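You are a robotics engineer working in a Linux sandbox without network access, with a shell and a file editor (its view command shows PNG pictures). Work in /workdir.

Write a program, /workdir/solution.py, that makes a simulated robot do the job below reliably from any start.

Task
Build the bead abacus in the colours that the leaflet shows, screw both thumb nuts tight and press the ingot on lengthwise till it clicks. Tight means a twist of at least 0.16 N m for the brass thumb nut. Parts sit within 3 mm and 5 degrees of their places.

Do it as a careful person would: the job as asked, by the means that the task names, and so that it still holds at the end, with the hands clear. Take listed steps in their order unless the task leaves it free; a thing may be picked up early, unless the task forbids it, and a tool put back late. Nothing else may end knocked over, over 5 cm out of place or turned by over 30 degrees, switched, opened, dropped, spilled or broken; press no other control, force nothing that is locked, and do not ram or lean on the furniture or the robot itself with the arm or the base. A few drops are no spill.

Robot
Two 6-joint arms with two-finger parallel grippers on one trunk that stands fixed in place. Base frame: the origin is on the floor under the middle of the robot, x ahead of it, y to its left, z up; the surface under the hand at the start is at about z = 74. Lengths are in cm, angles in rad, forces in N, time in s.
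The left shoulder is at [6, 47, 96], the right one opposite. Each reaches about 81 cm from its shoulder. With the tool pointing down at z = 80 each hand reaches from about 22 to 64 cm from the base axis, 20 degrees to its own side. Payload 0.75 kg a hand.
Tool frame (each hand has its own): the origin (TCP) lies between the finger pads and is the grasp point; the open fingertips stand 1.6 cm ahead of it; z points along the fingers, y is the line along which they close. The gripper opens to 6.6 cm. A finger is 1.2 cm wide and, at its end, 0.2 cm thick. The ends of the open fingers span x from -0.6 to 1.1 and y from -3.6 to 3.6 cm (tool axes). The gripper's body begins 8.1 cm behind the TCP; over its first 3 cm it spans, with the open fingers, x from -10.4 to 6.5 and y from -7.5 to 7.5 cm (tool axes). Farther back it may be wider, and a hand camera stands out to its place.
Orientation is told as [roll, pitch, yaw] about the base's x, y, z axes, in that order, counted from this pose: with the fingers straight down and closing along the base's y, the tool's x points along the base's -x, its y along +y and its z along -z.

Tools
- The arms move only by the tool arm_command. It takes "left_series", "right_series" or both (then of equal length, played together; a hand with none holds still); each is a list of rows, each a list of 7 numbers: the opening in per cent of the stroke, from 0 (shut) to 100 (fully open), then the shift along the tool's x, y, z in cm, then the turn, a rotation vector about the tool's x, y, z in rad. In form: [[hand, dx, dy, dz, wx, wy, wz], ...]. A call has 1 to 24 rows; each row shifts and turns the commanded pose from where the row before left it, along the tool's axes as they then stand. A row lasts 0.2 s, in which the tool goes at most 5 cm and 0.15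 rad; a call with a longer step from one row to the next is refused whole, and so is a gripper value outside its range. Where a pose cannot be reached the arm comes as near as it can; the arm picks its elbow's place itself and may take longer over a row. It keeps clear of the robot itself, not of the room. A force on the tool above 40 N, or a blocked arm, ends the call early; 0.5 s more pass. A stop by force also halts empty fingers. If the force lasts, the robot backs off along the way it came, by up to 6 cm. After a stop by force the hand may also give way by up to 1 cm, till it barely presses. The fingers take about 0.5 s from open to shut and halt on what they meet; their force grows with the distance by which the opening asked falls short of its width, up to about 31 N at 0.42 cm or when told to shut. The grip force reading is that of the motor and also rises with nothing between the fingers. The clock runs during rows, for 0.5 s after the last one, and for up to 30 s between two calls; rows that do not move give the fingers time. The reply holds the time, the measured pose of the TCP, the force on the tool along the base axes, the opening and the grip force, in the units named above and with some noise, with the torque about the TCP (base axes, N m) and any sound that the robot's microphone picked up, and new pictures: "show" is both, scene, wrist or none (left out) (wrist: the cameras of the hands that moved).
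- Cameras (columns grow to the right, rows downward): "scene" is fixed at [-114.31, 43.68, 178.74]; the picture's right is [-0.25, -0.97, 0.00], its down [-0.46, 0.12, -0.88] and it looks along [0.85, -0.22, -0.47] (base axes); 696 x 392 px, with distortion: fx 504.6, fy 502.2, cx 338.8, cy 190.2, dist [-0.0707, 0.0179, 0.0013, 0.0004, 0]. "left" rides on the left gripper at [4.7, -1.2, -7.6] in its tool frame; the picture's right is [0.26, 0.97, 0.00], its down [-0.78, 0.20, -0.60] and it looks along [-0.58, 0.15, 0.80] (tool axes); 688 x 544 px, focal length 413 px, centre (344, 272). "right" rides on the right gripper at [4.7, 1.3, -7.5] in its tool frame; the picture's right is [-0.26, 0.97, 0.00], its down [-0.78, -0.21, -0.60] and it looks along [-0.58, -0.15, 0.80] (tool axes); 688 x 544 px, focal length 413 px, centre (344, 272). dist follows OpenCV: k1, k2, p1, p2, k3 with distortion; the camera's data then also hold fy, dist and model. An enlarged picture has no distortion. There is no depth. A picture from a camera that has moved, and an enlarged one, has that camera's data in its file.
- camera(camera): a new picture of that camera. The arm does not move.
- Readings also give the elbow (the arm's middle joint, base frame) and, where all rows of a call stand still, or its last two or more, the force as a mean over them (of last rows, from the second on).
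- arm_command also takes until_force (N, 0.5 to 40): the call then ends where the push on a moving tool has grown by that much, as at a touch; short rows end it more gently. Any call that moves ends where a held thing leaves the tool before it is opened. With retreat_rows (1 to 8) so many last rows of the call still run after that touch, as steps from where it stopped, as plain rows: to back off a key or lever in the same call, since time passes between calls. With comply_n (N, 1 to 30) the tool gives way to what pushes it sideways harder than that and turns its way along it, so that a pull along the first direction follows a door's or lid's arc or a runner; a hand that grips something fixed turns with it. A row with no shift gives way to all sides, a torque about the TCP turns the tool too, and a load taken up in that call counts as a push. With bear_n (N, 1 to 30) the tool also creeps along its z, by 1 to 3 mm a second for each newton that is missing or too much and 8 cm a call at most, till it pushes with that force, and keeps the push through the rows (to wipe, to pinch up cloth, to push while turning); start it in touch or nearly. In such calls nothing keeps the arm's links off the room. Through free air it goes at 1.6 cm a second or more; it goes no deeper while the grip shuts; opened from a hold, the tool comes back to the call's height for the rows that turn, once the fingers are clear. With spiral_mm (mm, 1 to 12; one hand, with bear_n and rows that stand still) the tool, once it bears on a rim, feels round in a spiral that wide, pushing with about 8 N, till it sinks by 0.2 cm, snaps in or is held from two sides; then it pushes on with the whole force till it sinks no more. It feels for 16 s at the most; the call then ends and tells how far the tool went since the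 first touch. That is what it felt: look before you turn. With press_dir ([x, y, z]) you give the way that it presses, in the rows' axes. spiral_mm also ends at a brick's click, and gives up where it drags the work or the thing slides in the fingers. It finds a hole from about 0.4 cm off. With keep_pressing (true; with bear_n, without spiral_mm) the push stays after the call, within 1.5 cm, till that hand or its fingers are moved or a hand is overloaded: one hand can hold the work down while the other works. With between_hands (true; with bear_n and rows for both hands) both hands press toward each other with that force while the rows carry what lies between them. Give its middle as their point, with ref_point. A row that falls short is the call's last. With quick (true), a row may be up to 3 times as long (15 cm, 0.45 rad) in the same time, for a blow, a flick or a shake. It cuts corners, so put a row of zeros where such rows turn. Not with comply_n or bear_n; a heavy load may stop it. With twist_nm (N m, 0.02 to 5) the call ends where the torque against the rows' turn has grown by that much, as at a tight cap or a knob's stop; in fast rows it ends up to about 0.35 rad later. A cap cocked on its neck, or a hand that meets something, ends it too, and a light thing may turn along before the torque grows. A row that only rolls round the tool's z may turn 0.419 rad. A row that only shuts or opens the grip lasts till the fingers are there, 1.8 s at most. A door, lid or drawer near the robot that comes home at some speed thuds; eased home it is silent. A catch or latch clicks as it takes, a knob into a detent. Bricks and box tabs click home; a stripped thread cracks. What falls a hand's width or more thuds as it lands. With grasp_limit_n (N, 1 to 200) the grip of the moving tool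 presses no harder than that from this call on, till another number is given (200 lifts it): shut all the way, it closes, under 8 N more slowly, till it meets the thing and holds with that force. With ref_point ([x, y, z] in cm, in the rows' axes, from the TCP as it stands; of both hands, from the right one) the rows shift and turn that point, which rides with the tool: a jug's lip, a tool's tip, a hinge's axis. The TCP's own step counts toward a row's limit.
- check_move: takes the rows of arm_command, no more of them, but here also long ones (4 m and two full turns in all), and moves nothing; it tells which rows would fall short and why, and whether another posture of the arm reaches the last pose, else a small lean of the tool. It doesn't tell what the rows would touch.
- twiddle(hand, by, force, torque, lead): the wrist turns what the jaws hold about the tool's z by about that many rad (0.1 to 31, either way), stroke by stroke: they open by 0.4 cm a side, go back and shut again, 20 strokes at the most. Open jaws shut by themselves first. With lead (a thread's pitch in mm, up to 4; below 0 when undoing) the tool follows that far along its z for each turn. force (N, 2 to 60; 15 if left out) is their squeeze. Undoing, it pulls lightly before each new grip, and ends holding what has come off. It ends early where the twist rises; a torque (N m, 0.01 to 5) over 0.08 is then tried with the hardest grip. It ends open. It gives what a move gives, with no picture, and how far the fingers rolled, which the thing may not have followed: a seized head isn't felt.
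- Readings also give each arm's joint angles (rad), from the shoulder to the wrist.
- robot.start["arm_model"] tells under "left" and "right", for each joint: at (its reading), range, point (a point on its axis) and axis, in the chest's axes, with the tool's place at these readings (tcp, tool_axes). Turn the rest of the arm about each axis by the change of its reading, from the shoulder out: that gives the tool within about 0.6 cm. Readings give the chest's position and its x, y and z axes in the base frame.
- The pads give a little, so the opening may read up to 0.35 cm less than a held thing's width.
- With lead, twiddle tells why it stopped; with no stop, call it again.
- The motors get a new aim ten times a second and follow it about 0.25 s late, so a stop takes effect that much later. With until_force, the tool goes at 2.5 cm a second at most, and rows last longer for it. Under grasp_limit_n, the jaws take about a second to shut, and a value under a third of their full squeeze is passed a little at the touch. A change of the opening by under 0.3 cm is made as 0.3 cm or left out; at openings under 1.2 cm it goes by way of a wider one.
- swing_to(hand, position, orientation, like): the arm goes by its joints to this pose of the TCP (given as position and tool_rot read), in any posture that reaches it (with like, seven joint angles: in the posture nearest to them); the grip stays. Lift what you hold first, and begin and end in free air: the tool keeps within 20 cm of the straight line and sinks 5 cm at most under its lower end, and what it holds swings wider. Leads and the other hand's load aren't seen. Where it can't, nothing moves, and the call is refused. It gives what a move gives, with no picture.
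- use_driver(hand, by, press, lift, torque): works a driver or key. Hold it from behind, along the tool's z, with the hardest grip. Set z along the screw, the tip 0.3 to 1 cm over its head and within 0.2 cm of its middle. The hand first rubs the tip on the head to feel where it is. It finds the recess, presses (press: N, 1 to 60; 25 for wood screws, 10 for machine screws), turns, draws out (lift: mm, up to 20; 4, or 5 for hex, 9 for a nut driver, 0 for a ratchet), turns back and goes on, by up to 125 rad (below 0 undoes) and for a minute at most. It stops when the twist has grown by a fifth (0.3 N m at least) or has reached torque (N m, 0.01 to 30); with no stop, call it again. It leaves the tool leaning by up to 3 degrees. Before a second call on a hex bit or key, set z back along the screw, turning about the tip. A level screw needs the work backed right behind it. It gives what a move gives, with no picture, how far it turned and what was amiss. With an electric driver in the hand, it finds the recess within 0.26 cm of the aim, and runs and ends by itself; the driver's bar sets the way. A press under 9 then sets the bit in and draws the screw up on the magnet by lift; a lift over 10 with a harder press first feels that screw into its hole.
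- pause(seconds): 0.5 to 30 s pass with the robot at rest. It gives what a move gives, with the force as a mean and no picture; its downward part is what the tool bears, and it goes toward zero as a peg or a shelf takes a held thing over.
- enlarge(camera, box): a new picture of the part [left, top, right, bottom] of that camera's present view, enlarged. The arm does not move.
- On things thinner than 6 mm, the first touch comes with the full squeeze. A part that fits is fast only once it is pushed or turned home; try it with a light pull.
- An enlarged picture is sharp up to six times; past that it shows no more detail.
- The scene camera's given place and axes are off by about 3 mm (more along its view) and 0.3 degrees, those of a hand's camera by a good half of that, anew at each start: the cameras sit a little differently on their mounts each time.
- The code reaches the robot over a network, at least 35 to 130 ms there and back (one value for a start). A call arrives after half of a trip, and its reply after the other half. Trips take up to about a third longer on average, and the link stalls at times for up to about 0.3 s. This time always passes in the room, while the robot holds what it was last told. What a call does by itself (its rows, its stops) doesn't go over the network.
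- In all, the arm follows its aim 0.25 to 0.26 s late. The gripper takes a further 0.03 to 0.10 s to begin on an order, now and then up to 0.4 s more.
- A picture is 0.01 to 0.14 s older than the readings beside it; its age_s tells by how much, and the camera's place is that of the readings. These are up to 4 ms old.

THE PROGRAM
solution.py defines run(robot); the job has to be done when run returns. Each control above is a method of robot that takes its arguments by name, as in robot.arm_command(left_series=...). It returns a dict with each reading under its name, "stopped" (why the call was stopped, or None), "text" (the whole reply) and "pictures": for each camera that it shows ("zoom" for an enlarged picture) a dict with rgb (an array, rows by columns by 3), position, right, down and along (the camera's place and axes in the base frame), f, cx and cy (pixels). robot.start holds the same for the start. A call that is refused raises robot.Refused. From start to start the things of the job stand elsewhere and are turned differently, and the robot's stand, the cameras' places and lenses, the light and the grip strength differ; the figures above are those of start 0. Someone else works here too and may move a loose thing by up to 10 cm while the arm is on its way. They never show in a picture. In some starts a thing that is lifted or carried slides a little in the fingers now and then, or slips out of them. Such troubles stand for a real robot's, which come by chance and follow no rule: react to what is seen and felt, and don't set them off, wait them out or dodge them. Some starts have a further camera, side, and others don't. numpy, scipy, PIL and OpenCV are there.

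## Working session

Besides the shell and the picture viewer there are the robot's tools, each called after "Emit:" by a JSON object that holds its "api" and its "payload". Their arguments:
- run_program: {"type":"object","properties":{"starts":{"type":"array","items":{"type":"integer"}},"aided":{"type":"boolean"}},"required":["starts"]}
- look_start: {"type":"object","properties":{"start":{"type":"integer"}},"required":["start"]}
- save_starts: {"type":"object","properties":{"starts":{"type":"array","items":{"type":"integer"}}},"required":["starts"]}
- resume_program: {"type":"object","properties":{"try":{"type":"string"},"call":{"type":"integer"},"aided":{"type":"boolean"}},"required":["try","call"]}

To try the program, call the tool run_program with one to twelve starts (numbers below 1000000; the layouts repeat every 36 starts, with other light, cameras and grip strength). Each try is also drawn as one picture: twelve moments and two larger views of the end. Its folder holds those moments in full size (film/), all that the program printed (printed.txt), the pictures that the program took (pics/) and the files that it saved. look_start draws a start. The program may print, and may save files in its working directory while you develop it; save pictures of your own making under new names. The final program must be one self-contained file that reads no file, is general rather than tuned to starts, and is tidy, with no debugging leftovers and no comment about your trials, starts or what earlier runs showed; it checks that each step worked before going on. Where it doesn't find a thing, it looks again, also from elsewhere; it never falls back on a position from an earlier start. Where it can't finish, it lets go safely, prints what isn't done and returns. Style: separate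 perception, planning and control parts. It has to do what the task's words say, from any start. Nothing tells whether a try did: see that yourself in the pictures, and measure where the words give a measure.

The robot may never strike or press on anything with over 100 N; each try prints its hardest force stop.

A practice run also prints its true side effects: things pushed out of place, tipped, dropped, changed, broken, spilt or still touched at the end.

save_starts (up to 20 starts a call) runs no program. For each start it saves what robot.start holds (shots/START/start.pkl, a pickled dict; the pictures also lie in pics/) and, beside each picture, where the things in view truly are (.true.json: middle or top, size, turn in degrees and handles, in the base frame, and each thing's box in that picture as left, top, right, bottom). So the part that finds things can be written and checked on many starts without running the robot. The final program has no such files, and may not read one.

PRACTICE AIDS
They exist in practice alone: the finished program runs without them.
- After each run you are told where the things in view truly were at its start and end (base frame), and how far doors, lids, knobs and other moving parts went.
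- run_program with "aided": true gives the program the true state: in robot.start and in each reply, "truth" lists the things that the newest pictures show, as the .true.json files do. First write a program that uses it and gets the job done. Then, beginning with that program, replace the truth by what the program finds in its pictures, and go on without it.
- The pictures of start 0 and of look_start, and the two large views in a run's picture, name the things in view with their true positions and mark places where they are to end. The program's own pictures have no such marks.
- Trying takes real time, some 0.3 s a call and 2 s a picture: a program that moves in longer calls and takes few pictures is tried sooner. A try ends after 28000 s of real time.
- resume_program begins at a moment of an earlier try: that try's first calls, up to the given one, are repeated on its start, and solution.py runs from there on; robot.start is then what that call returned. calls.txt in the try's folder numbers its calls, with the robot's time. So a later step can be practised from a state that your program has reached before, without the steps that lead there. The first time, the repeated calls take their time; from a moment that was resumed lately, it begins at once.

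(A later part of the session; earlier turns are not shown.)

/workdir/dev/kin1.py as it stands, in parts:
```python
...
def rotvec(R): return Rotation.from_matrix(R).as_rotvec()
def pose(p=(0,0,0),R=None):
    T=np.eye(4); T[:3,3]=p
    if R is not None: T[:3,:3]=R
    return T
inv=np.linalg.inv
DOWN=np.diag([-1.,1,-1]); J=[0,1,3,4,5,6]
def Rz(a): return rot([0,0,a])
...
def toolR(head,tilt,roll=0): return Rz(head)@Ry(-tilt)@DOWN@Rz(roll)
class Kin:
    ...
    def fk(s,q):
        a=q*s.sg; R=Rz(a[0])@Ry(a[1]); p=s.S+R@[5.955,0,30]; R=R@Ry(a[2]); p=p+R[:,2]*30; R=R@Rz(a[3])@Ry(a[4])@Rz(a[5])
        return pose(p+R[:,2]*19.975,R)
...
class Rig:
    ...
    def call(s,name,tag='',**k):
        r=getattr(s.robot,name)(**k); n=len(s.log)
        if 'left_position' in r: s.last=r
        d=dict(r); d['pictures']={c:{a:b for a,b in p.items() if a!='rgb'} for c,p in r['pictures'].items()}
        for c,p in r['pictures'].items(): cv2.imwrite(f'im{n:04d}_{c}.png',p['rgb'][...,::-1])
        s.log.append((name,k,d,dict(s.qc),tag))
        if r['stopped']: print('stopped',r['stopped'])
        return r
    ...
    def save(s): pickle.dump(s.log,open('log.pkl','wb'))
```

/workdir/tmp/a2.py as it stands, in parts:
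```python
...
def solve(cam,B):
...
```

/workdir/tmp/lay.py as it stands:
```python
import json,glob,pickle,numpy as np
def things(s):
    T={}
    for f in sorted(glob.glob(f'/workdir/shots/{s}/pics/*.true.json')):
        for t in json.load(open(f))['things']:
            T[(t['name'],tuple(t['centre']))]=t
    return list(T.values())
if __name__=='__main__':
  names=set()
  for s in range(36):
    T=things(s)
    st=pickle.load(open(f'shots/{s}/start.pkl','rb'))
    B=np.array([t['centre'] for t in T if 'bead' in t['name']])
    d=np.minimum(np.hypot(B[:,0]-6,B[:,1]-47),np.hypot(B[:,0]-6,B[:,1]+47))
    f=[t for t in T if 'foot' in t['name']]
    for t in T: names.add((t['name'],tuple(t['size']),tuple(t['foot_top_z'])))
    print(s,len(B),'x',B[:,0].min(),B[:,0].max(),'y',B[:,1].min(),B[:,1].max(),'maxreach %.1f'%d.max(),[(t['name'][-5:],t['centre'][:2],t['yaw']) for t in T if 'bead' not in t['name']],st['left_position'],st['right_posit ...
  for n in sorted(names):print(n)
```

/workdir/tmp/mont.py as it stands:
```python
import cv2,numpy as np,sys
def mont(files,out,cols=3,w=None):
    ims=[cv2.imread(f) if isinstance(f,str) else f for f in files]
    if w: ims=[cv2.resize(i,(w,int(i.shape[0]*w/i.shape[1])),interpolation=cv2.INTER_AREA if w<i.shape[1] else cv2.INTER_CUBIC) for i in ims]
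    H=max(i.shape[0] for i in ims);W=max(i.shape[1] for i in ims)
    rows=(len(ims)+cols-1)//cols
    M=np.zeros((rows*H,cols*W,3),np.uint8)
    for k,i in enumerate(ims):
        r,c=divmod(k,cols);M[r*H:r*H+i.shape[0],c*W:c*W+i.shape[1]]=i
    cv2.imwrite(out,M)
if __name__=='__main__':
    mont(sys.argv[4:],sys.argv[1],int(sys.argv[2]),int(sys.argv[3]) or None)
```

View /workdir/tmp/m1.png

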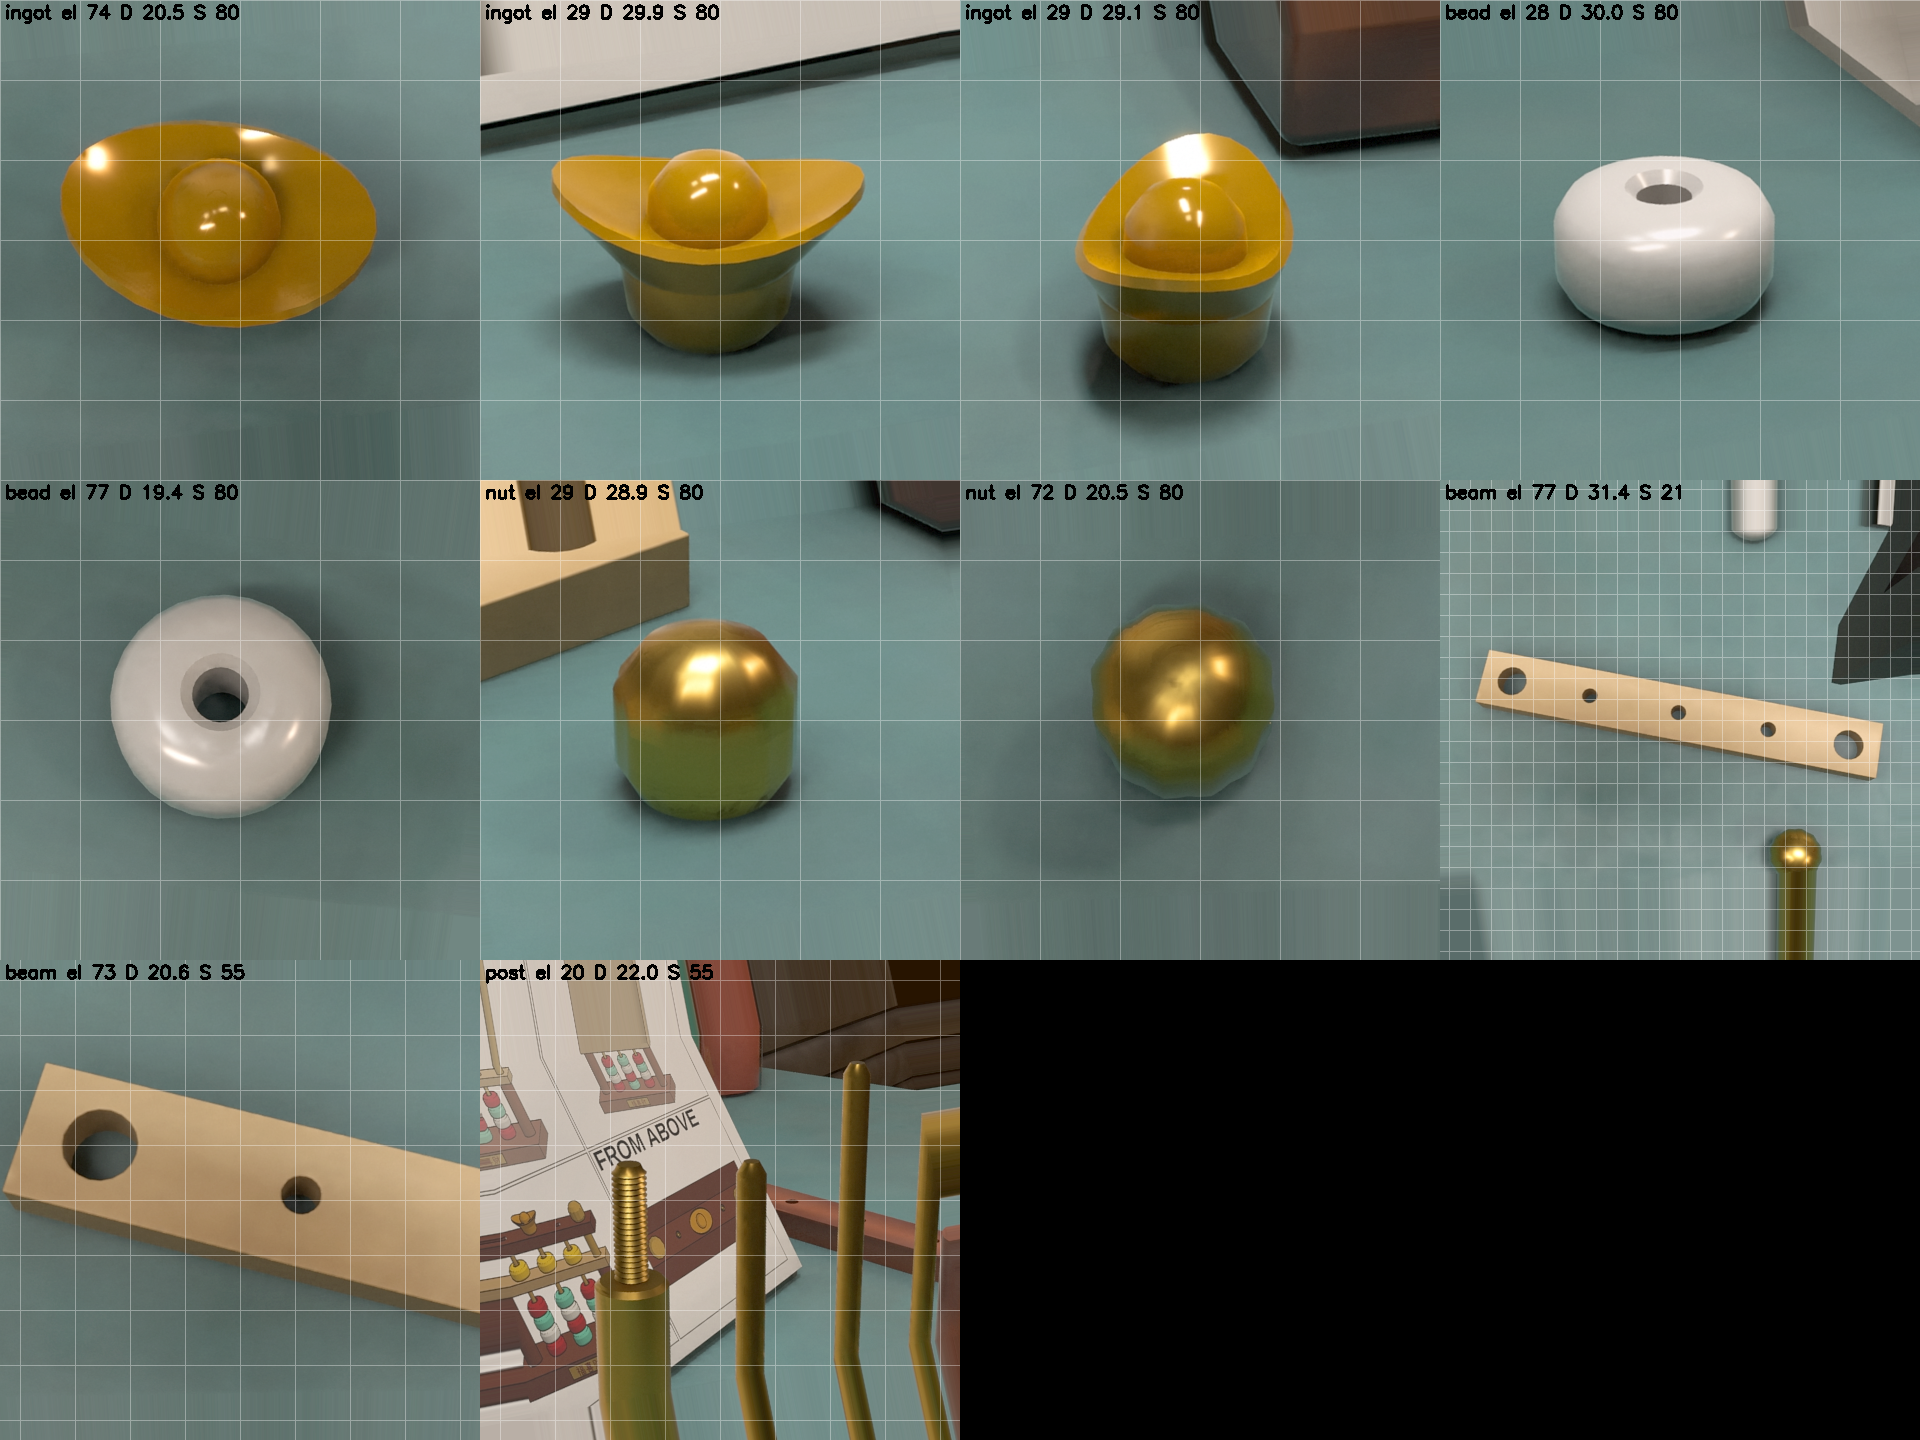

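```bash
cd /workdir
cat > tmp/c1.py <<'E'
import sys; sys.path.insert(0,'tmp')
from lay import things
import numpy as np, cv2
from mont import mont
ims=[]; S=2.6
for s in range(36):
    im=np.full((190,310,3),255,np.uint8); P=lambda x,y:(int(155-y*S),int(190-(x-10)*S))
    for sy in (47,-47): cv2.circle(im,P(6,sy),int(56*S),(200,200,200))
    cv2.rectangle(im,P(25,10.3),P(33,-10.3),(0,200,0))
    n=0
    for t in things(s):
        x,y,_=t['centre']; nm=t['name']; a=np.radians(t['yaw']); L,W=np.array(t['size'][:2])/2
        if 'bead' in nm: cv2.circle(im,P(x,y),4,(0,0,200),-1); n+=1
        elif 'nut' in nm: cv2.circle(im,P(x,y),3,(0,120,120),-1)
        else:
            c=[P(x+np.cos(a)*i*L-np.sin(a)*j*W,y+np.sin(a)*i*L+np.cos(a)*j*W) for i,j in((1,1),(1,-1),(-1,-1),(-1,1))]
            cv2.polylines(im,[np.array(c)],True,(200,0,0) if 'foot' in nm else (0,0,0),2 if 'foot' in nm else 1)
    cv2.putText(im,f'{s} n{n}',(2,14),0,.5,(0,0,0)); ims.append(im)
mont(ims,'tmp/m1.png',6)
E
python3 tmp/c1.py
```

```text
(no output)
```

View /workdir/tmp/m1.png

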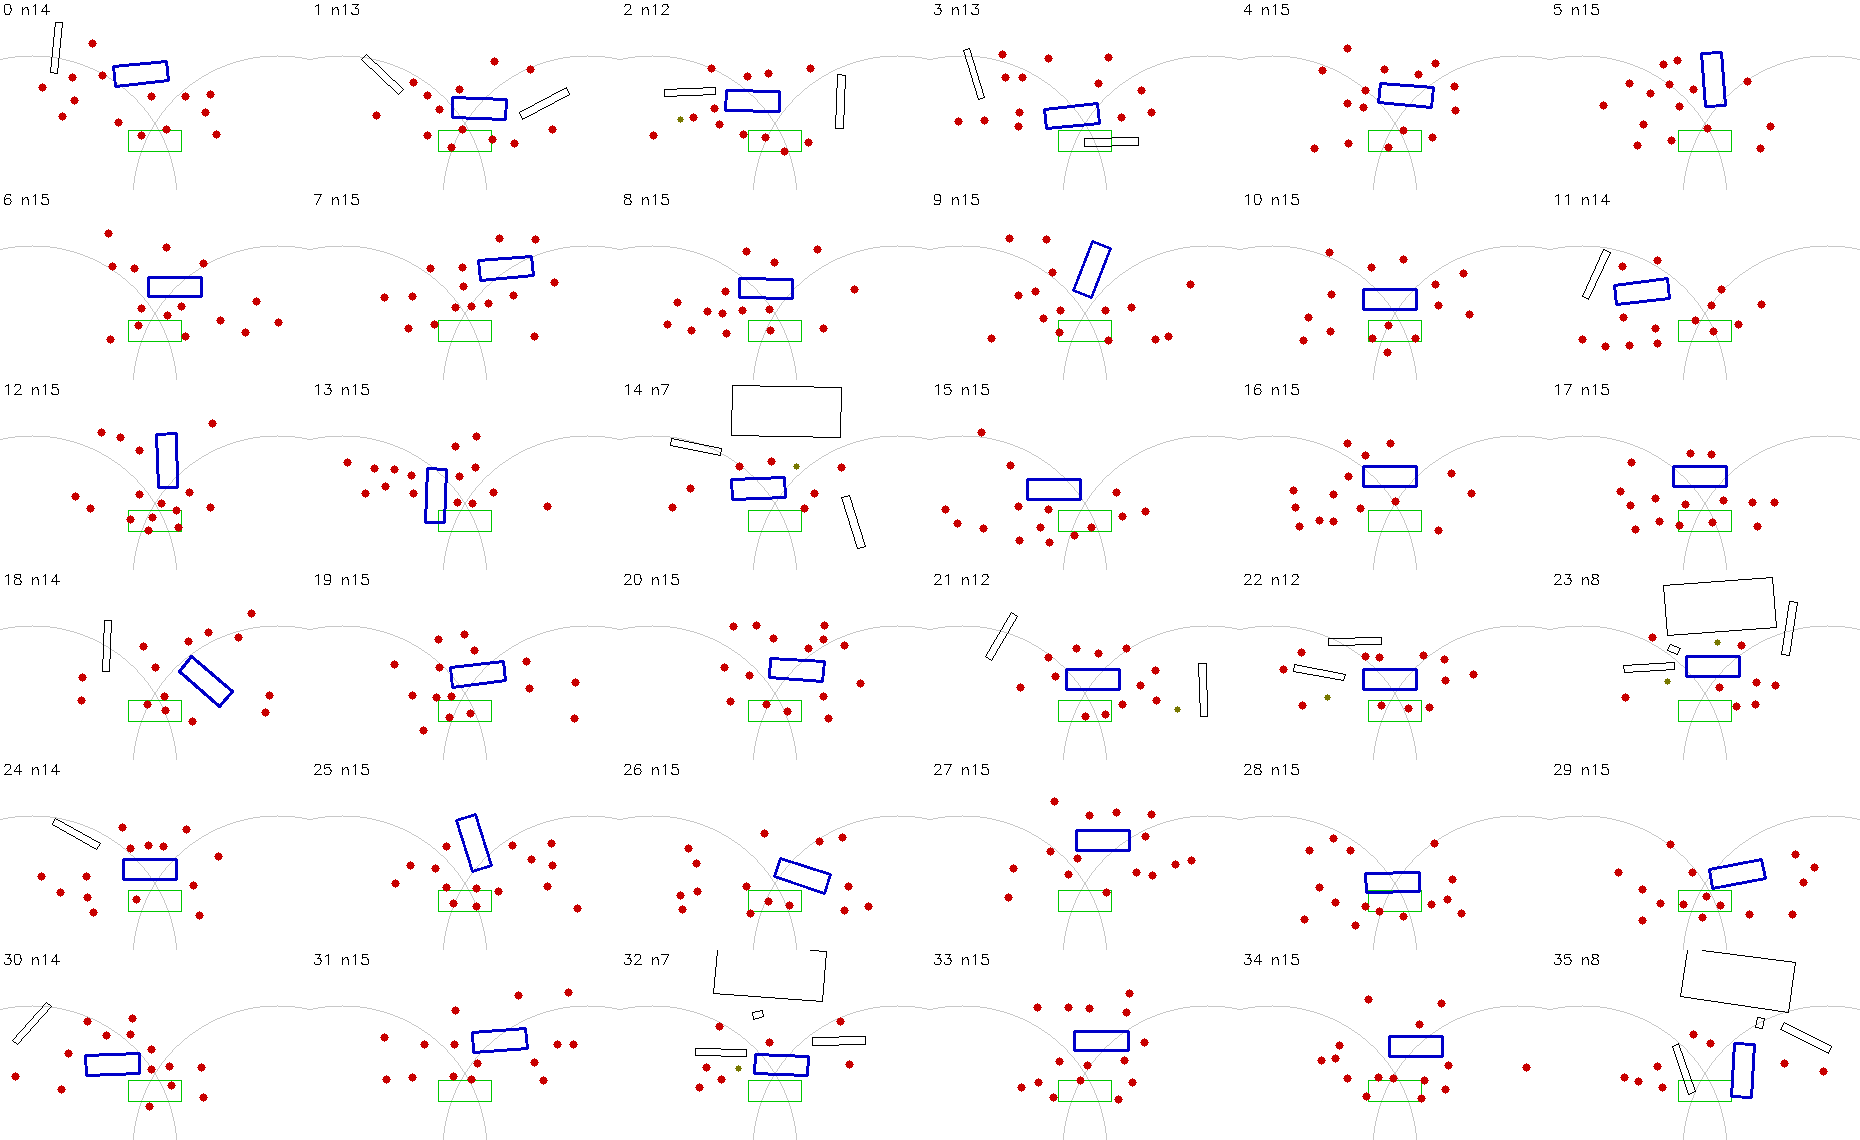

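```bash
cd /workdir; cat tmp/a3.py; python3 tmp/a3.py 2>&1 | tail -20; python3 - <<'E'
import pickle
L=pickle.load(open('runs/009_start23/log.pkl','rb'))
r=L[2][2]; print(r.keys()); print(r['text'][:900]); print(L[3][2]['pictures']); print(L[3][2]['truth'] if 'truth' in L[3][2] else None)
E
```

```text
import sys; sys.path.insert(0,'/workdir/dev');sys.path.insert(0,'/workdir/tmp')
from vis0 import *
from scipy.optimize import least_squares
np.set_printoptions(precision=2,suppress=True,linewidth=170)
data=pickle.load(open('tmp/cal.pkl','rb'))
st=pickle.load(open('shots/0/start.pkl','rb'))
for (s,h),D in data.items():
    K=Kin(st['arm_model'][h]); D=D[1:] 
    Bs=sorted({tuple(b) for d in D for b in d[5]}); idx=[[Bs.index(tuple(b)) for b in d[5]] for d in D]; Bs=np.array(Bs)
    Js=[K.jac(d[0])[2] for d in D]
    def model(x,k,lens):
        q,pt,Rt,ct,cR,B,C,_=D[k]; e=Js[k]@x[:6]; dR=rv(e[3:])
        t=pt+e[:3]+dR@(ct-pt+Rt@x[6:9]); R=dR@cR@rv(x[9:12])
        P=Bs[idx[k]]+np.c_[x[16:].reshape(-1,2),np.zeros(len(Bs))][idx[k]]
        Q=(P-t)@R; u=Q[:,:2]/Q[:,2:]
        if lens: u=u*(1+x[12]+x[13]*(u**2).sum(1,keepdims=True))+x[14:16]/413.4
        return u*413.4+[343.5,271.5]-C
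    for lens in (0,1):
        f=lambda x:np.r_[np.concatenate([model(x,k,lens).ravel() for k in range(len(D))])/.5,x[:6]/.05,x[6:9]/.2,x[9:12]/.004,x[12:14]/.05,x[14:16]/3,x[16:]/.03]
        r=least_squares(f,np.zeros(16+2*len(Bs)),loss='soft_l1'); x=r.x
        print(s,h,'dq',np.degrees(x[:6]),'cam',x[6:9],np.degrees(x[9:12]),'lens',x[12:14]*100,x[14:16])
        if lens: print('    rms',np.array([np.sqrt((model(x,k,lens)**2).mean()) for k in range(len(D))]))
2 left dq [ 0.2  -0.11  0.3   0.06 -0.75 -1.74] cam [ 0.12 -0.03 -0.02] [ 0.01 -0.04  0.  ] lens [0. 0.] [-0.  0.]
2 left dq [ 0.2  -0.18  0.46  0.05 -0.87 -1.77] cam [-0.01 -0.06  0.07] [ 0.2  -0.07 -0.01] lens [-0.58  0.31] [-1.11 -1.08]
    rms [0.51 1.52 0.97 0.37 1.54 0.78 0.57 0.23 0.59 0.56 0.48 0.64 3.18 3.   1.37]
2 right dq [-1.09 -0.86  0.77  2.85  0.02  1.26] cam [0.09 0.06 0.22] [-0.13 -0.03 -0.01] lens [-0.  0.] [-0.  0.]
2 right dq [-1.06 -0.83  0.73  2.82  0.04  1.22] cam [0.13 0.09 0.23] [-0.14  0.02  0.02] lens [ 0.19 -0.48] [ 0.87 -0.55]
    rms [2.04 1.   0.52 0.74 0.38]
16 left dq [-0.55  0.44 -0.28  1.11  1.08 -3.59] cam [ 0.06 -0.05 -0.14] [-0.17 -0.22 -0.08] lens [ 0. -0.] [-0.  0.]
16 left dq [-0.55  0.4  -0.26  1.11  1.07 -3.51] cam [ 0.07  0.02 -0.13] [-0.15 -0.11 -0.04] lens [-0.17  0.62] [ 1.9  -0.03]
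    rms [0.94 1.81 0.77 0.67 1.05 0.54 0.61 0.63 1.22 0.82 0.5  2.44 2.12 1.64 0.44]
16 right dq [-0.31  0.04 -0.56  0.86  0.93  1.92] cam [-0.06  0.15  0.12] [-0.21  0.07  0.05] lens [-0. -0.] [ 0. -0.]
16 right dq [-0.32  0.04 -0.57  0.86  0.94  1.89] cam [-0.03  0.17  0.15] [-0.16  0.09  0.06] lens [ 0.04 -0.03] [ 0.42 -0.73]
    rms [0.51 0.47 1.37 0.69 1.66]
23 left dq [ 1.38  1.17 -1.4  -4.07  0.97  0.39] cam [ 0.41 -0.11 -0.24] [-0.22 -0.11 -0.08] lens [-0.  0.] [ 0. -0.]
23 left dq [ 1.38  1.19 -1.34 -4.08  0.89  0.43] cam [ 0.2  -0.05 -0.03] [ 0.1  -0.06 -0.05] lens [-1.16  0.54] [ 0.67 -2.02]
    rms [0.95 1.28 1.89 0.75 0.83 0.59 1.16 2.26 2.75 1.23 1.05 1.37]
23 right dq [ 0.75  0.39 -0.49 -2.23  0.09  2.74] cam [-0.21 -0.15  0.21] [0.16 0.11 0.12] lens [0. 0.] [0. 0.]
23 right dq [ 0.76  0.41 -0.56 -2.23  0.13  2.64] cam [-0.01  0.   -0.03] [0.02 0.17 0.15] lens [0.87 0.21] [1.79 0.56]
    rms [0.61 0.81 0.69 2.53 0.62 0.46 0.44 2.91 0.48 0.68 3.44 0.9  0.6 ]
dict_keys(['stopped', 'text', 'time_s', 'left_position', 'left_tool_rot', 'left_wrist_force', 'left_mean force', 'left_moment', 'left_gripper_width', 'left_grasp_force', 'left_joint angles', 'left_elbow', 'right_position', 'right_tool_rot', 'right_wrist_force', 'right_mean force', 'right_moment', 'right_gripper_width', 'right_grasp_force', 'right_joint angles', 'right_elbow', "left joints allow a turn about the tool's z of", 'chest position', 'chest axes', 'truth', 'pictures'])
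time_s: 5.0
left_position: [51.72, 12.67, 87.76]
left_tool_rot: [-0.07, -0.002, -0.393]
left_wrist_force: [-8.2, 5.8, -1.2]
left_mean force: [-6.86, 5.65, -0.78]
left_moment: [-0.03, -0.1, -0.03]
left_gripper_width: 6.6
left_grasp_force: 0.0
left_joint angles: [0.62, 0.883, 0.0, 0.78, 0.068, 1.463, 0.22]
left_elbow: [27.92, 31.31, 110.5]
right_position: [42.1, -44.84, 104.1]
right_tool_rot: [-0.002, 0.03, 0.002]
right_wrist_force: [4.6, 1.5, 0.9]
right_mean force: [4.9, 0.78, 1.04]
right_moment: [0.05, 0.02, -0.06]
right_gripper_width: 6.6
right_grasp_force: 0.1
right_joint angles: [0.059, 0.028, 0.0, 1.6, 0.0, 1.541, 0.058]
right_elbow: [12.81, -46.6, 125.79]
left joints allow a turn about the tool's z of: [3.142, -2.793]
chest position: [-0.01, -0.01, 96.0]
chest axes: [[1.0, 0.0, 0.0], [0.0, 1.0, 0.0], [0.0, 0.0, 1.0]]
{'zoom': {'position': array([47.01, 13.81, 95.45]), 'right': array([ 0.1324,  0.989 , -0.0666]), 'down': array([ 0.8105, -0.0693,  0.5816]), 'along': array([ 0.5706, -0.1309, -0.8107]), 'f': 1990.1, 'cx': 421.0, 'cy': 1020.6, 'age_s': 0.106}}
[{'name': 'abacus foot', 'centre': [46.0, -3.0, 82.7], 'size': [20.5, 7.5, 17.4], 'yaw': -90.0, 'tilt': 0, 'foot_top_z': [74.0, 91.4]}, {'name': 'abacus bead', 'centre': [54.2, -14.1, 74.8], 'size': [2.9, 2.9, 1.6], 'yaw': -56.0, 'tilt': 0, 'foot_top_z': [74.0, 75.6]}, {'name': 'abacus bead', 'centre': [38.5, -27.3, 74.8], 'size': [2.9, 2.9, 1.6], 'yaw': -162.0, 'tilt': 0, 'foot_top_z': [74.0, 75.6]}, {'name': 'abacus bead', 'centre': [57.1, 20.1, 74.8], 'size': [2.9, 2.9, 1.6], 'yaw': 84.0, 'tilt': 0, 'foot_top_z': [74.0, 75.6]}, {'name': 'abacus bead', 'centre': [34.2, 30.4, 74.8], 'size': [2.9, 2.9, 1.6], 'yaw': -42.0, 'tilt': 0, 'foot_top_z': [74.0, 75.6]}, {'name': 'abacus bead', 'centre': [31.2, -19.3, 74.8],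 'size': [2.9, 2.9, 1.6], 'yaw': 120.0, 'tilt': 0, 'foot_top_z': [74.0, 75.6]}, {'name': 'abacus bead', 'centre': [38.0, -5.6, 74.8], 'size': [2.9, 2.9, 1.6], 'yaw': -122.0, 'tilt': 0, 'foot_top_z': [74.0, 75.6]}, {'name': 'abacus bead', 'centre': [39.7, -19.8, 74.8], 'size': [2.9, 2.9, 1.6], 'yaw': 164.0, 'tilt': 0, 'foot_top_z': [74.0, 75.6]}, {'name': 'abacus bead', 'centre': [30.7, -12.1, 74.8], 'size': [2.9, 2.9, 1.6], 'yaw': 91.0, 'tilt': 0, 'foot_top_z': [74.0, 75.6]}, {'name': 'abacus beam', 'centre': [45.6, 21.4, 74.6], 'size': [19.6, 2.7, 1.2], 'yaw': -87.0, 'tilt': 0, 'foot_top_z': [74.0, 75.2]}, {'name': 'abacus top rail', 'centre': [60.5, -32.5, 74.7], 'size': [20.5, 3.0, 1.4], 'yaw': -8.0, 'tilt': 0, 'foot_top_z': [74.0, 75.4]}, {'name': 'brass thumb nut', 'centre': [40.3, 14.6, 75.1], 'size': [2.4, 2.4, 2.2], 'yaw': -90.0, 'tilt': 0, 'foot_top_z': [74.0, 76.2]}, {'name': 'brass thumb nut', 'centre': [55.3, -4.8, 75.1], 'size': [2.4, 2.4, 2.2], 'yaw': 177.0, 'tilt': 0, 'foot_top_z': [74.0, 76.2]}, {'name': 'lucky ingot', 'centre': [52.5, 11.9, 75.2], 'size': [4.0, 2.7, 2.4], 'yaw': 66.0, 'tilt': 0, 'foot_top_z': [74.0, 76.4]}, {'name': 'leaflet', 'centre': [69.1, -5.7, 87.3], 'size': [42.0, 19.3, 26.5], 'yaw': -86.0, 'tilt': 0, 'foot_top_z': [74.0, 100.5]}]
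```

```bash
cd /workdir; cat > dev/rig2.py <<'E'
from kin1 import *
rad=np.radians
np.set_printoptions(precision=2,suppress=True,linewidth=170)
PLAY=np.array([.006,.012,.009,.004,.005,.007])
class Arm:
    def __init__(s,g,h,dq):
        s.g=g; s.h=h; s.K=g.K[h]; s.dq=rad(dq); s.bias=np.array([0,-.018,-.01,0,0,0.])
    @property
    def q(s):
        r=s.g.last; T=pose(r[s.h+'_position'],Rotation.from_euler('xyz',r[s.h+'_tool_rot']).as_matrix()@DOWN); return s.K.ik(T)
    @property
    def T(s): return s.K.fk(s.q+s.dq)
    def ik(s,T):
        q=s.K.ik(T)-s.dq; assert np.isfinite(q).all() and abs(q[5])<3.0,(T,q); return q
    def swing(s,T): s.g.swing(s.h,s.K.fk(s.ik(T)+s.bias))
    def aim(s,q,n=1,hold=1,mask=np.ones(6,bool),tag='',**kw):
        q0=s.q; e=q-q0; mv=(abs(e)>.0012)&mask
        cmd=np.where(mv,q+s.bias+PLAY*np.sign(e),s.g.qc[s.h])
        r=s.g.go(s.h,cmd,n=n,hold=hold,tag=tag,**kw); d=s.q-q0
        if not r['stopped']:
            s.bias=np.where(mv&(d*np.sign(e)>.001),cmd-s.q-PLAY*np.sign(e),np.where(mv,s.bias+np.sign(e)*.002,s.bias))
        return r
    def move(s,T,n=1,**kw): return s.aim(s.ik(T),n=n,**kw)
    def fine(s,T,P=(0,0,0),tol=.06,it=6):
        P=np.r_[P,1]; X=(T@P)[:3]
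        for i in range(it):
            e=X-(s.T@P)[:3]; w=rotvec(T[:3,:3]@s.T[:3,:3].T)
            if np.hypot(*e[:2])<tol and abs(e[2])<.25 and abs(w[2])<.01: break
            if np.hypot(*e[:2])>.5 or abs(e[2])>.25: s.move(T); continue
            q=s.q; Jm=np.zeros((3,3))
            for k in range(3):
                d=np.zeros(6); d[3+k]=1e-4; T2=s.K.fk(q+s.dq+d); Jm[:2,k]=((T2-s.T)@P)[:2]/1e-4; Jm[2,k]=rotvec(T2[:3,:3]@s.T[:3,:3].T)[2]/1e-4
            q[3:]+=np.linalg.solve(Jm,[e[0],e[1],w[2]]); s.aim(q,mask=np.arange(6)>2)
        return i,(X-(s.T@P)[:3])
    def grip(s,v,n=3,**kw):
        s.g.grip[s.h]=v; return s.g.call('arm_command',**{s.h+'_series':[[v,0,0,0,0,0,0]]*n},**kw)
    def force(s): r=s.g.last; return np.array(r.get(s.h+'_mean force',r[s.h+'_wrist_force']))
    def width(s): return s.g.last[s.h+'_gripper_width']
def up(T,dz): T=T.copy(); T[2,3]+=dz; return T
E
cat > solution.py <<'E'
import sys; sys.path.insert(0,'/workdir/dev')
from rig2 import *
out=open('out.txt','w',buffering=1)
def say(*a): print(*a,file=out)
def extra(r): return [l for l in r['text'].split('\n') if not l.startswith(('left_','right_','chest','time_s','left joints','right joints'))]
def run(robot):
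    g=Rig(robot)
    try: go(g)
    finally: g.save()
def go(g):
    L=Arm(g,'left',[1.38,1.17,-1.4,-4.07,0.97,0.39]); R=Arm(g,'right',[0.75,0.39,-0.49,-2.23,0.09,2.74])
    known={}
    def see(A,name,near,tag=''):
        r=g.call('camera',camera=A.h,tag=tag); c=[t for t in r['truth'] if name in t['name']]
        for t in r['truth']:
            if 'foot' in t['name']: known['foot']=t
        if not c: say('not seen',name); return None
        t=min(c,key=lambda t:np.linalg.norm(np.array(t['centre'])-near)); say('  ',tag,name,t['centre'],t['yaw'],t['tilt'],'| foot',known['foot']['centre'],known['foot']['yaw'],known['foot']['tilt'],'F',A.force()); return t
    def pick(A,P,head,tilt,op,z):
        T=pose([P[0],P[1],z],toolR(rad(head),rad(tilt))); g.grip[A.h]=op
        A.move(up(T,max(A.T[2,3]-z,10))); A.move(up(T,4)); A.fine(up(T,2.5),tol=.1); g.call('camera',camera=A.h,tag='prepick'); A.move(T,n=3); say('at',A.fine(T,tol=.1,it=3),A.force())
        r=A.grip(0,n=5); say('gripped',A.width(),r[A.h+'_grasp_force'],A.force(),extra(r)); return T
    def pin(k):
        f=known['foot']; a=rad(f['yaw']); d=np.array([np.cos(a),np.sin(a)]); d*=np.sign(d[1]); return np.array(f['centre'][:2])+k*d,np.arctan2(d[1],d[0])
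    def lift(A,z):
        T=A.T; A.move(up(T,2),n=3); T[2,3]=z; A.move(T,n=6)
    L.swing(pose([36,32,100],toolR(rad(-30),0))); R.swing(pose([38,-15,103],toolR(rad(45),rad(10))))
    T=pick(R,[46,-3],48,18,40,90.2); R.move(up(T,3),n=5,hold=3); see(R,'foot',[0,0,0],'lifted')
    T2=pose([30,0,93.2],T[:3,:3]); R.move(T2,n=12,hold=3); see(R,'foot',[0,0,0],'carried')
    for dz in (-1.5,-2.5,-3,-3.5): R.move(up(T2,dz),n=2,hold=2); say(dz,R.T[:3,3],R.force())
    r=R.grip(40); say(extra(r)); R.move(up(T2,6),n=4); see(R,'foot',[0,0,0],'set')
    R.move(pose([40,-40,103],toolR(rad(10),0)),n=8)
    def fit(A,name,k,ztip,h,head,tilt,depths,err=(0,0),lengthwise=False):
        xy,a=pin(k); Rt=toolR(rad(head),rad(tilt)); A.move(pose([*xy,ztip+4],Rt),n=8); A.fine(pose([*xy,ztip+h/2+2],Rt),tol=.2,it=3)
        t=see(A,name,A.T[:3,3],'hover'); P=(inv(A.T)@np.r_[t['centre'],1])[:3]; say('in hand',P)
        Rt=A.T[:3,:3]
        if lengthwise: Rt=Rz((a-rad(t['yaw'])+np.pi/2)%np.pi-np.pi/2)@Rt
        for d in depths:
            T=pose(np.r_[xy+err,ztip+h/2-d]-Rt@P,Rt); r=A.move(T,n=2,hold=2)
            say(d,A.fine(T,P) if d<0 else (T@np.r_[P,1]-A.T@np.r_[P,1])[:3],A.force(),extra(r)); see(A,name,A.T[:3,3],f'depth {d}')
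        return T
    def release(A,name,op):
        r=A.grip(op,n=5); say('released',extra(r)); p=A.T[:3,3]; T=A.T; T[2,3]=99; A.move(T,n=5); see(A,name,p-[0,0,3],'after')
    pick(L,[34.2,30.4],-30,15,75,75.9); lift(L,97); fit(L,'bead',4.4,90.4,1.6,-60,15,[-.5,.2,.8]); release(L,'bead',60)
    pick(L,[57.1,20.1],-28,20,75,75.9); lift(L,97); fit(L,'bead',0,91.4,1.6,-60,20,[-.5,.2,.8],err=np.array([.22,.2])); release(L,'bead',60)
    pick(L,[45.6,21.4],-87,0,75,75.8); lift(L,97); fit(L,'beam',0,91.4,1.2,-90,0,[-.5,.2,.8,1.6,2.8,6],lengthwise=True); release(L,'beam',60)
    L.move(pose([36,32,100],toolR(rad(-30),0)),n=8)
    pick(R,[60.5,-32.5],-8,0,75,75.8); lift(R,97); fit(R,'rail',0,91.4,1.4,90,0,[-.5,.2,.8,1.6,2.4],lengthwise=True); release(R,'rail',60)
    R.move(pose([40,-40,103],toolR(rad(10),0)),n=8)
    pick(L,[40.3,14.6],-40,0,70,75.9); lift(L,97); fit(L,'nut',8.3,91.4,2.2,-58,0,[-.5,.1,.4])
    for i in range(3):
        r=g.call('twiddle',hand='left',by=12,force=15,torque=.2,lead=1); say('twiddle',r['time_s'],extra(r),L.T[:3,3],L.width()); see(L,'nut',L.T[:3,3],'twiddled')
    T=L.T; T[2,3]=99; g.grip['left']=60; L.grip(60); L.swing(T); see(L,'nut',L.T[:3,3],'left')
    pick(L,[52.5,11.9],66,0,70,75.9) if 0 else None
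E
```

```text
(no output)
```

Emit:
{"api": "run_program", "payload": {"starts": [23], "aided": true}}

```text
start 23: the program crashed; ended at 122 s after 108 calls; force stops 0; side effects: none; picture: runs/010_start23/film.png
truly, at the start (base frame, cm): abacus foot middle [46.0, -3.0, 82.7], turned -90.0 degrees; abacus bead middle [54.2, -14.1, 74.8], turned -56.0 degrees; abacus bead middle [38.5, -27.3, 74.8], turned -162.0 degrees; abacus bead middle [57.1, 20.1, 74.8], turned 84.0 degrees; abacus bead middle [34.2, 30.4, 74.8], turned -42.0 degrees; abacus bead middle [31.2, -19.3, 74.8], turned 120.0 degrees; abacus bead middle [38.0, -5.6, 74.8], turned -122.0 degrees; abacus bead middle [39.7, -19.8, 74.8], turned 164.0 degrees; abacus bead middle [30.7, -12.1, 74.8], turned 91.0 degrees; abacus beam middle [45.6, 21.4, 74.6], turned -87.0 degrees; abacus top rail middle [60.5, -32.5, 74.7], turned -8.0 degrees; brass thumb nut middle [40.3, 14.6, 75.1], turned -90.0 degrees; brass thumb nut middle [55.3, -4.8, 75.1], turned 177.0 degrees; lucky ingot middle [52.5, 11.9, 75.2], turned 66.0 degrees; leaflet middle [69.1, -5.7, 87.3], turned -86.0 degrees
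truly, at the end (base frame, cm): abacus foot middle [27.3, 0.7, 83.3], turned -93.0 degrees; abacus bead middle [54.5, 0.3, 74.8], turned -81.0 degrees; abacus bead middle [54.2, -14.1, 74.8], turned -56.0 degrees; abacus bead middle [38.5, -27.3, 74.8], turned -162.0 degrees; abacus bead middle [51.6, -5.9, 74.8], turned -146.0 degrees; abacus bead middle [29.3, 5.0, 78.1], turned 80.0 degrees; abacus bead middle [31.2, -19.3, 74.8], turned 120.0 degrees; abacus bead middle [38.0, -5.6, 74.8], turned -122.0 degrees; abacus bead middle [39.7, -19.8, 74.8], turned 164.0 degrees; abacus bead middle [24.2, -6.7, 74.8], turned -95.0 degrees; abacus bead middle [30.7, -12.1, 74.8], turned 91.0 degrees; abacus beam middle [30.7, 0.6, 79.2], turned -94.0 degrees; abacus top rail middle [60.5, -32.5, 74.7], turned -8.0 degrees; brass thumb nut middle [55.3, -4.8, 75.1], turned 177.0 degrees
/workdir/dev/kin1.py:22: RuntimeWarning: invalid value encountered in arccos
  psi=np.arccos(d[2]/D); al=np.arccos((l1*l1+D*D-l2*l2)/(2*l1*D)); be=np.arccos((l2*l2+D*D-l1*l1)/(2*l2*D))
Traceback (most recent call last):
  File "solution.py", line 8, in run
    try: go(g)
         ~~^^^
  File "solution.py", line 48, in go
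    pick(R,[60.5,-32.5],-8,0,75,75.8); lift(R,97); fit(R,'rail',0,91.4,1.4,90,0,[-.5,.2,.8,1.6,2.4],lengthwise=True); release(R,'rail',60)
    ~~~~^^^^^^^^^^^^^^^^^^^^^^^^^^^^^
  File "solution.py", line 21, in pick
    A.move(up(T,max(A.T[2,3]-z,10))); A.move(up(T,4)); A.fine(up(T,2.5),tol=.1); g.call('camera',camera=A.h,tag='prepick'); A.move(T,n=3); say('at',A.fine(T,tol=.1,it=3),A.force())
    ~~~~~~^^^^^^^^^^^^^^^^^^^^^^^^^^
  File "/workdir/dev/rig2.py", line 23, in move
    def move(s,T,n=1,**kw): return s.aim(s.ik(T),n=n,**kw)
                                         ~~~~^^^
  File "/workdir/dev/rig2.py", line 14, in ik
    q=s.K.ik(T)-s.dq; assert np.isfinite(q).all() and abs(q[5])<3.0,(T,q); return q
                             ^^^^^^^^^^^^^^^^^^^^^^^^^^^^^^^^^^^^^^
AssertionError: (array([[ -0.99,   0.14,   0.  ,  60.5 ],
       [  0.14,   0.99,   0.  , -32.5 ],
       [  0.  ,   0.  ,  -1.  , 103.51],
       [  0.  ,   0.  ,   0.  ,   1.  ]]), array([0.25,  nan,  nan,  nan,  nan,  nan]))
```

```bash
cd /workdir; cat runs/010_start23/out.txt | cut -c1-220
```

```text
at (2, array([-0.05,  0.1 , -0.09])) [-1.1 -1.4 -0.4]
gripped 0.56 32.9 [-4.54 -3.86 -0.26] []
   lifted foot [45.6, -3.2, 84.0] -91.0 1 | foot [45.6, -3.2, 84.0] -91.0 1 F [ 2.    1.71 -7.74]
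   carried foot [29.8, 0.2, 84.8] -90.0 0 | foot [29.8, 0.2, 84.8] -90.0 0 F [ 4.15  7.82 -5.44]
-1.5 [30.11 -0.01 91.85] [-0.27  0.89 -2.9 ]
-2.5 [30.34  0.33 91.8 ] [ 0.83 -0.06  7.55]
-3 [30.24  0.32 91.78] [ 2.35  2.31 12.24]
-3.5 [30.22  0.31 91.78] [ 2.01  0.06 14.29]
[]
   set foot [30.3, 0.4, 84.1] -89.0 0 | foot [30.3, 0.4, 84.1] -89.0 0 F [-0.4  1.5 -2.1]
at (0, array([ 0.06, -0.04,  0.12])) [-0.3  0.9  2.7]
gripped 2.67 32.8 [0.5  0.67 1.93] []
   hover bead [30.5, 4.7, 92.2] -74.0 0 | foot [30.5, 0.3, 84.1] -89.0 1 F [ 2.8 -5.8 -0.2]
in hand [ 0.1  -0.    1.07]
-0.5 (3, array([ 0.01,  0.04, -0.02])) [-0.1  1.  -1.3] []
   depth -0.5 bead [30.3, 4.7, 91.8] -74.0 1 | foot [30.3, 0.4, 84.1] -89.0 0 F [-0.1  1.  -1.3]
0.2 [0.21 0.39 0.07] [ 0.03 -0.86  2.09] []
   depth 0.2 bead [30.1, 4.4, 90.9] -75.0 1 | foot [30.2, 0.1, 84.0] -89.0 2 F [ 0.03 -0.86  2.09]
0.8 [0.1  0.01 0.02] [-1.43 -0.1   1.23] []
   depth 0.8 bead [30.2, 4.7, 90.4] -76.0 0 | foot [30.2, 0.3, 84.0] -91.0 1 F [-1.43 -0.1   1.23]
released []
   after bead [29.3, 5.0, 78.1] 80.0 19 | foot [27.3, 0.7, 83.3] -93.0 19 F [ 1.2 -3.7 -1.7]
at (1, array([ 0.05, -0.03,  0.12])) [0.6 1.6 1.2]
gripped 2.61 32.6 [ 0.85 -0.04  3.41] []
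   hover bead [27.4, 0.9, 93.0] 52.0 0 | foot [27.3, 0.7, 83.3] -93.0 19 F [-0.9  1.3  1.7]
in hand [0.44 0.03 1.16]
-0.5 (0, array([-0.01, -0.03, -0.04])) [-0.63 -1.01  2.09] []
   depth -0.5 bead [27.5, 1.0, 92.8] 52.0 0 | foot [27.3, 0.7, 83.3] -93.0 19 F [-0.63 -1.01  2.09]
0.2 [-0.02  0.03  0.06] [0.6  0.35 2.18] []
   depth 0.2 bead [27.5, 0.9, 92.0] 52.0 1 | foot [27.3, 0.7, 83.3] -93.0 19 F [0.6  0.35 2.18]
0.8 [ 0.05  0.05 -0.13] [ 0.43 -0.2   1.77] []
   depth 0.8 bead [27.5, 0.9, 91.5] 52.0 0 | foot [27.3, 0.7, 83.3] -93.0 19 F [ 0.43 -0.2   1.77]
released []
   after bead [29.3, 5.0, 78.1] 80.0 19 | foot [27.3, 0.7, 83.3] -93.0 19 F [ 1.1 -1.  -3.8]
at (2, array([ 0.06, -0.06,  0.06])) [ 0.7 -1.3  0.7]
gripped 2.61 33.2 [ 1.43 -1.4   3.33] []
   hover beam [27.3, 0.8, 92.5] -90.0 0 | foot [27.3, 0.7, 83.3] -93.0 19 F [ 0.3 -1.5  1.6]
in hand [0.12 0.01 1.22]
-0.5 (0, array([-0.04, -0.04, -0.19])) [-3.51  6.74 -1.59] []
   depth -0.5 beam [27.3, 0.7, 92.7] -93.0 1 | foot [27.3, 0.7, 83.3] -93.0 19 F [-3.51  6.74 -1.59]
0.2 [-0.07  0.08  0.23] [-0.22  0.47  1.02] []
   depth 0.2 beam [27.4, 0.6, 91.6] -93.0 0 | foot [27.3, 0.7, 83.3] -93.0 19 F [-0.22  0.47  1.02]
0.8 [ 0.1  -0.03  0.29] [ 0.53 -0.67  0.79] []
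   depth 0.8 beam [27.2, 0.7, 90.9] -93.0 1 | foot [27.3, 0.7, 83.3] -93.0 19 F [ 0.53 -0.67  0.79]
1.6 [-0.17 -0.07 -0.2 ] [ 0.39 -0.71  1.26] []
   depth 1.6 beam [27.5, 0.7, 90.6] -94.0 1 | foot [27.3, 0.7, 83.3] -93.0 19 F [ 0.39 -0.71  1.26]
2.8 [ 0.01  0.09 -0.16] [0.38 0.69 2.05] []
   depth 2.8 beam [27.3, 0.6, 89.4] -93.0 0 | foot [27.2, 0.7, 83.3] -93.0 20 F [0.38 0.69 2.05]
6 [-0.15  0.06 -0.14] [ 0.77 -0.43  2.08] []
   depth 6 beam [27.5, 0.6, 86.2] -93.0 0 | foot [26.4, 0.7, 83.3] -93.0 25 F [ 0.77 -0.43  2.08]
released []
   after beam [30.7, 0.6, 79.3] -94.0 71 | foot [27.3, 0.7, 83.3] -93.0 19 F [ 0.6 -0.9 -2.4]
```

View /workdir/runs/010_start23/film.png

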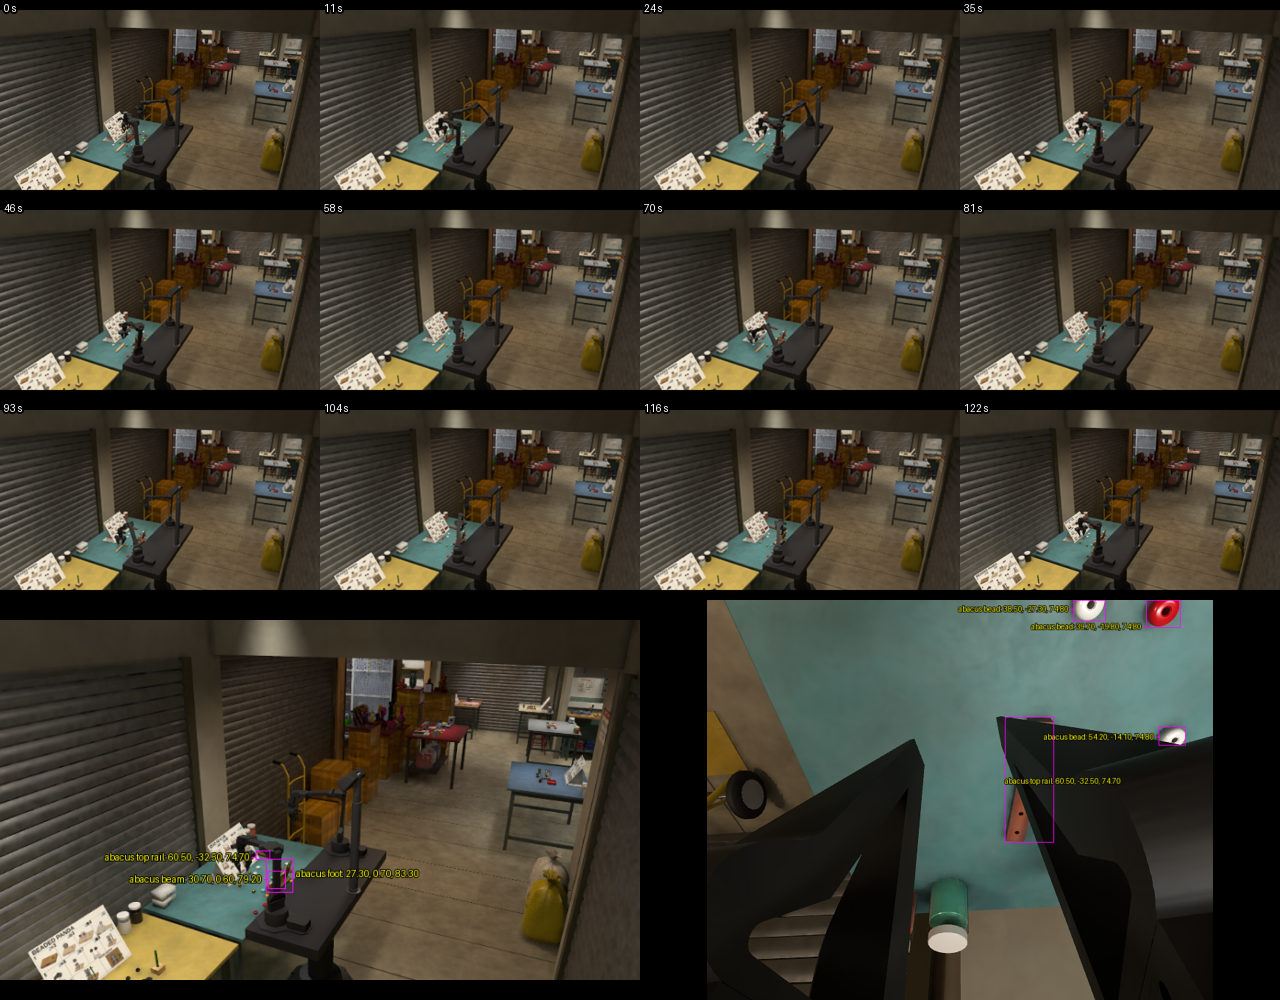

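```bash
cd /workdir; python3 - <<'E'
import pickle,sys,cv2
sys.path.insert(0,'tmp')
from mont import mont
L=pickle.load(open('runs/010_start23/log.pkl','rb')); S=set()
for n,k,r,qc,tag in pickle.load(open('runs/006_start23/log.pkl','rb')) and []: pass
for e in pickle.load(open('runs/006_start23/log.pkl','rb')):
    for t in e[2].get('truth',[]):
        if 'bead' in t['name']: S.add(tuple(t['centre'][:2]))
print(len(S),sorted(S))
ids=[(i,e[4],list(e[2]['pictures'])[0]) for i,e in enumerate(L) if e[0]=='camera']; print([(i,t) for i,t,c in ids])
sel=[x for x in ids if x[1] in('carried','prepick','hover')][1:]
ims=[cv2.imread(f'runs/010_start23/im{i:04d}_{c}.png') for i,t,c in sel if 1]
ims=[ims[k] for k in (0,1,2,4,5,6)]
mont(ims,'tmp/m1.png',3)
E
```

```text
15 [(25.9, -6.8), (26.5, 24.5), (27.5, 33.7), (30.2, 14.8), (30.7, -12.1), (31.2, -19.3), (31.9, 3.7), (34.2, 30.4), (35.7, 10.7), (38.0, -5.6), (38.5, -27.3), (39.7, -19.8), (54.2, -14.1), (54.5, 0.3), (57.1, 20.1)]
[(10, 'prepick'), (17, 'lifted'), (19, 'carried'), (26, 'set'), (31, 'prepick'), (38, 'hover'), (43, 'depth -0.5'), (45, 'depth 0.2'), (47, 'depth 0.8'), (50, 'after'), (59, 'prepick'), (67, 'hover'), (69, 'depth -0.5'), (71, 'depth 0.2'), (73, 'depth 0.8'), (76, 'after'), (80, 'prepick'), (91, 'hover'), (93, 'depth -0.5'), (95, 'depth 0.2'), (97, 'depth 0.8'), (99, 'depth 1.6'), (101, 'depth 2.8'), (103, 'depth 6'), (106, 'after')]
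```

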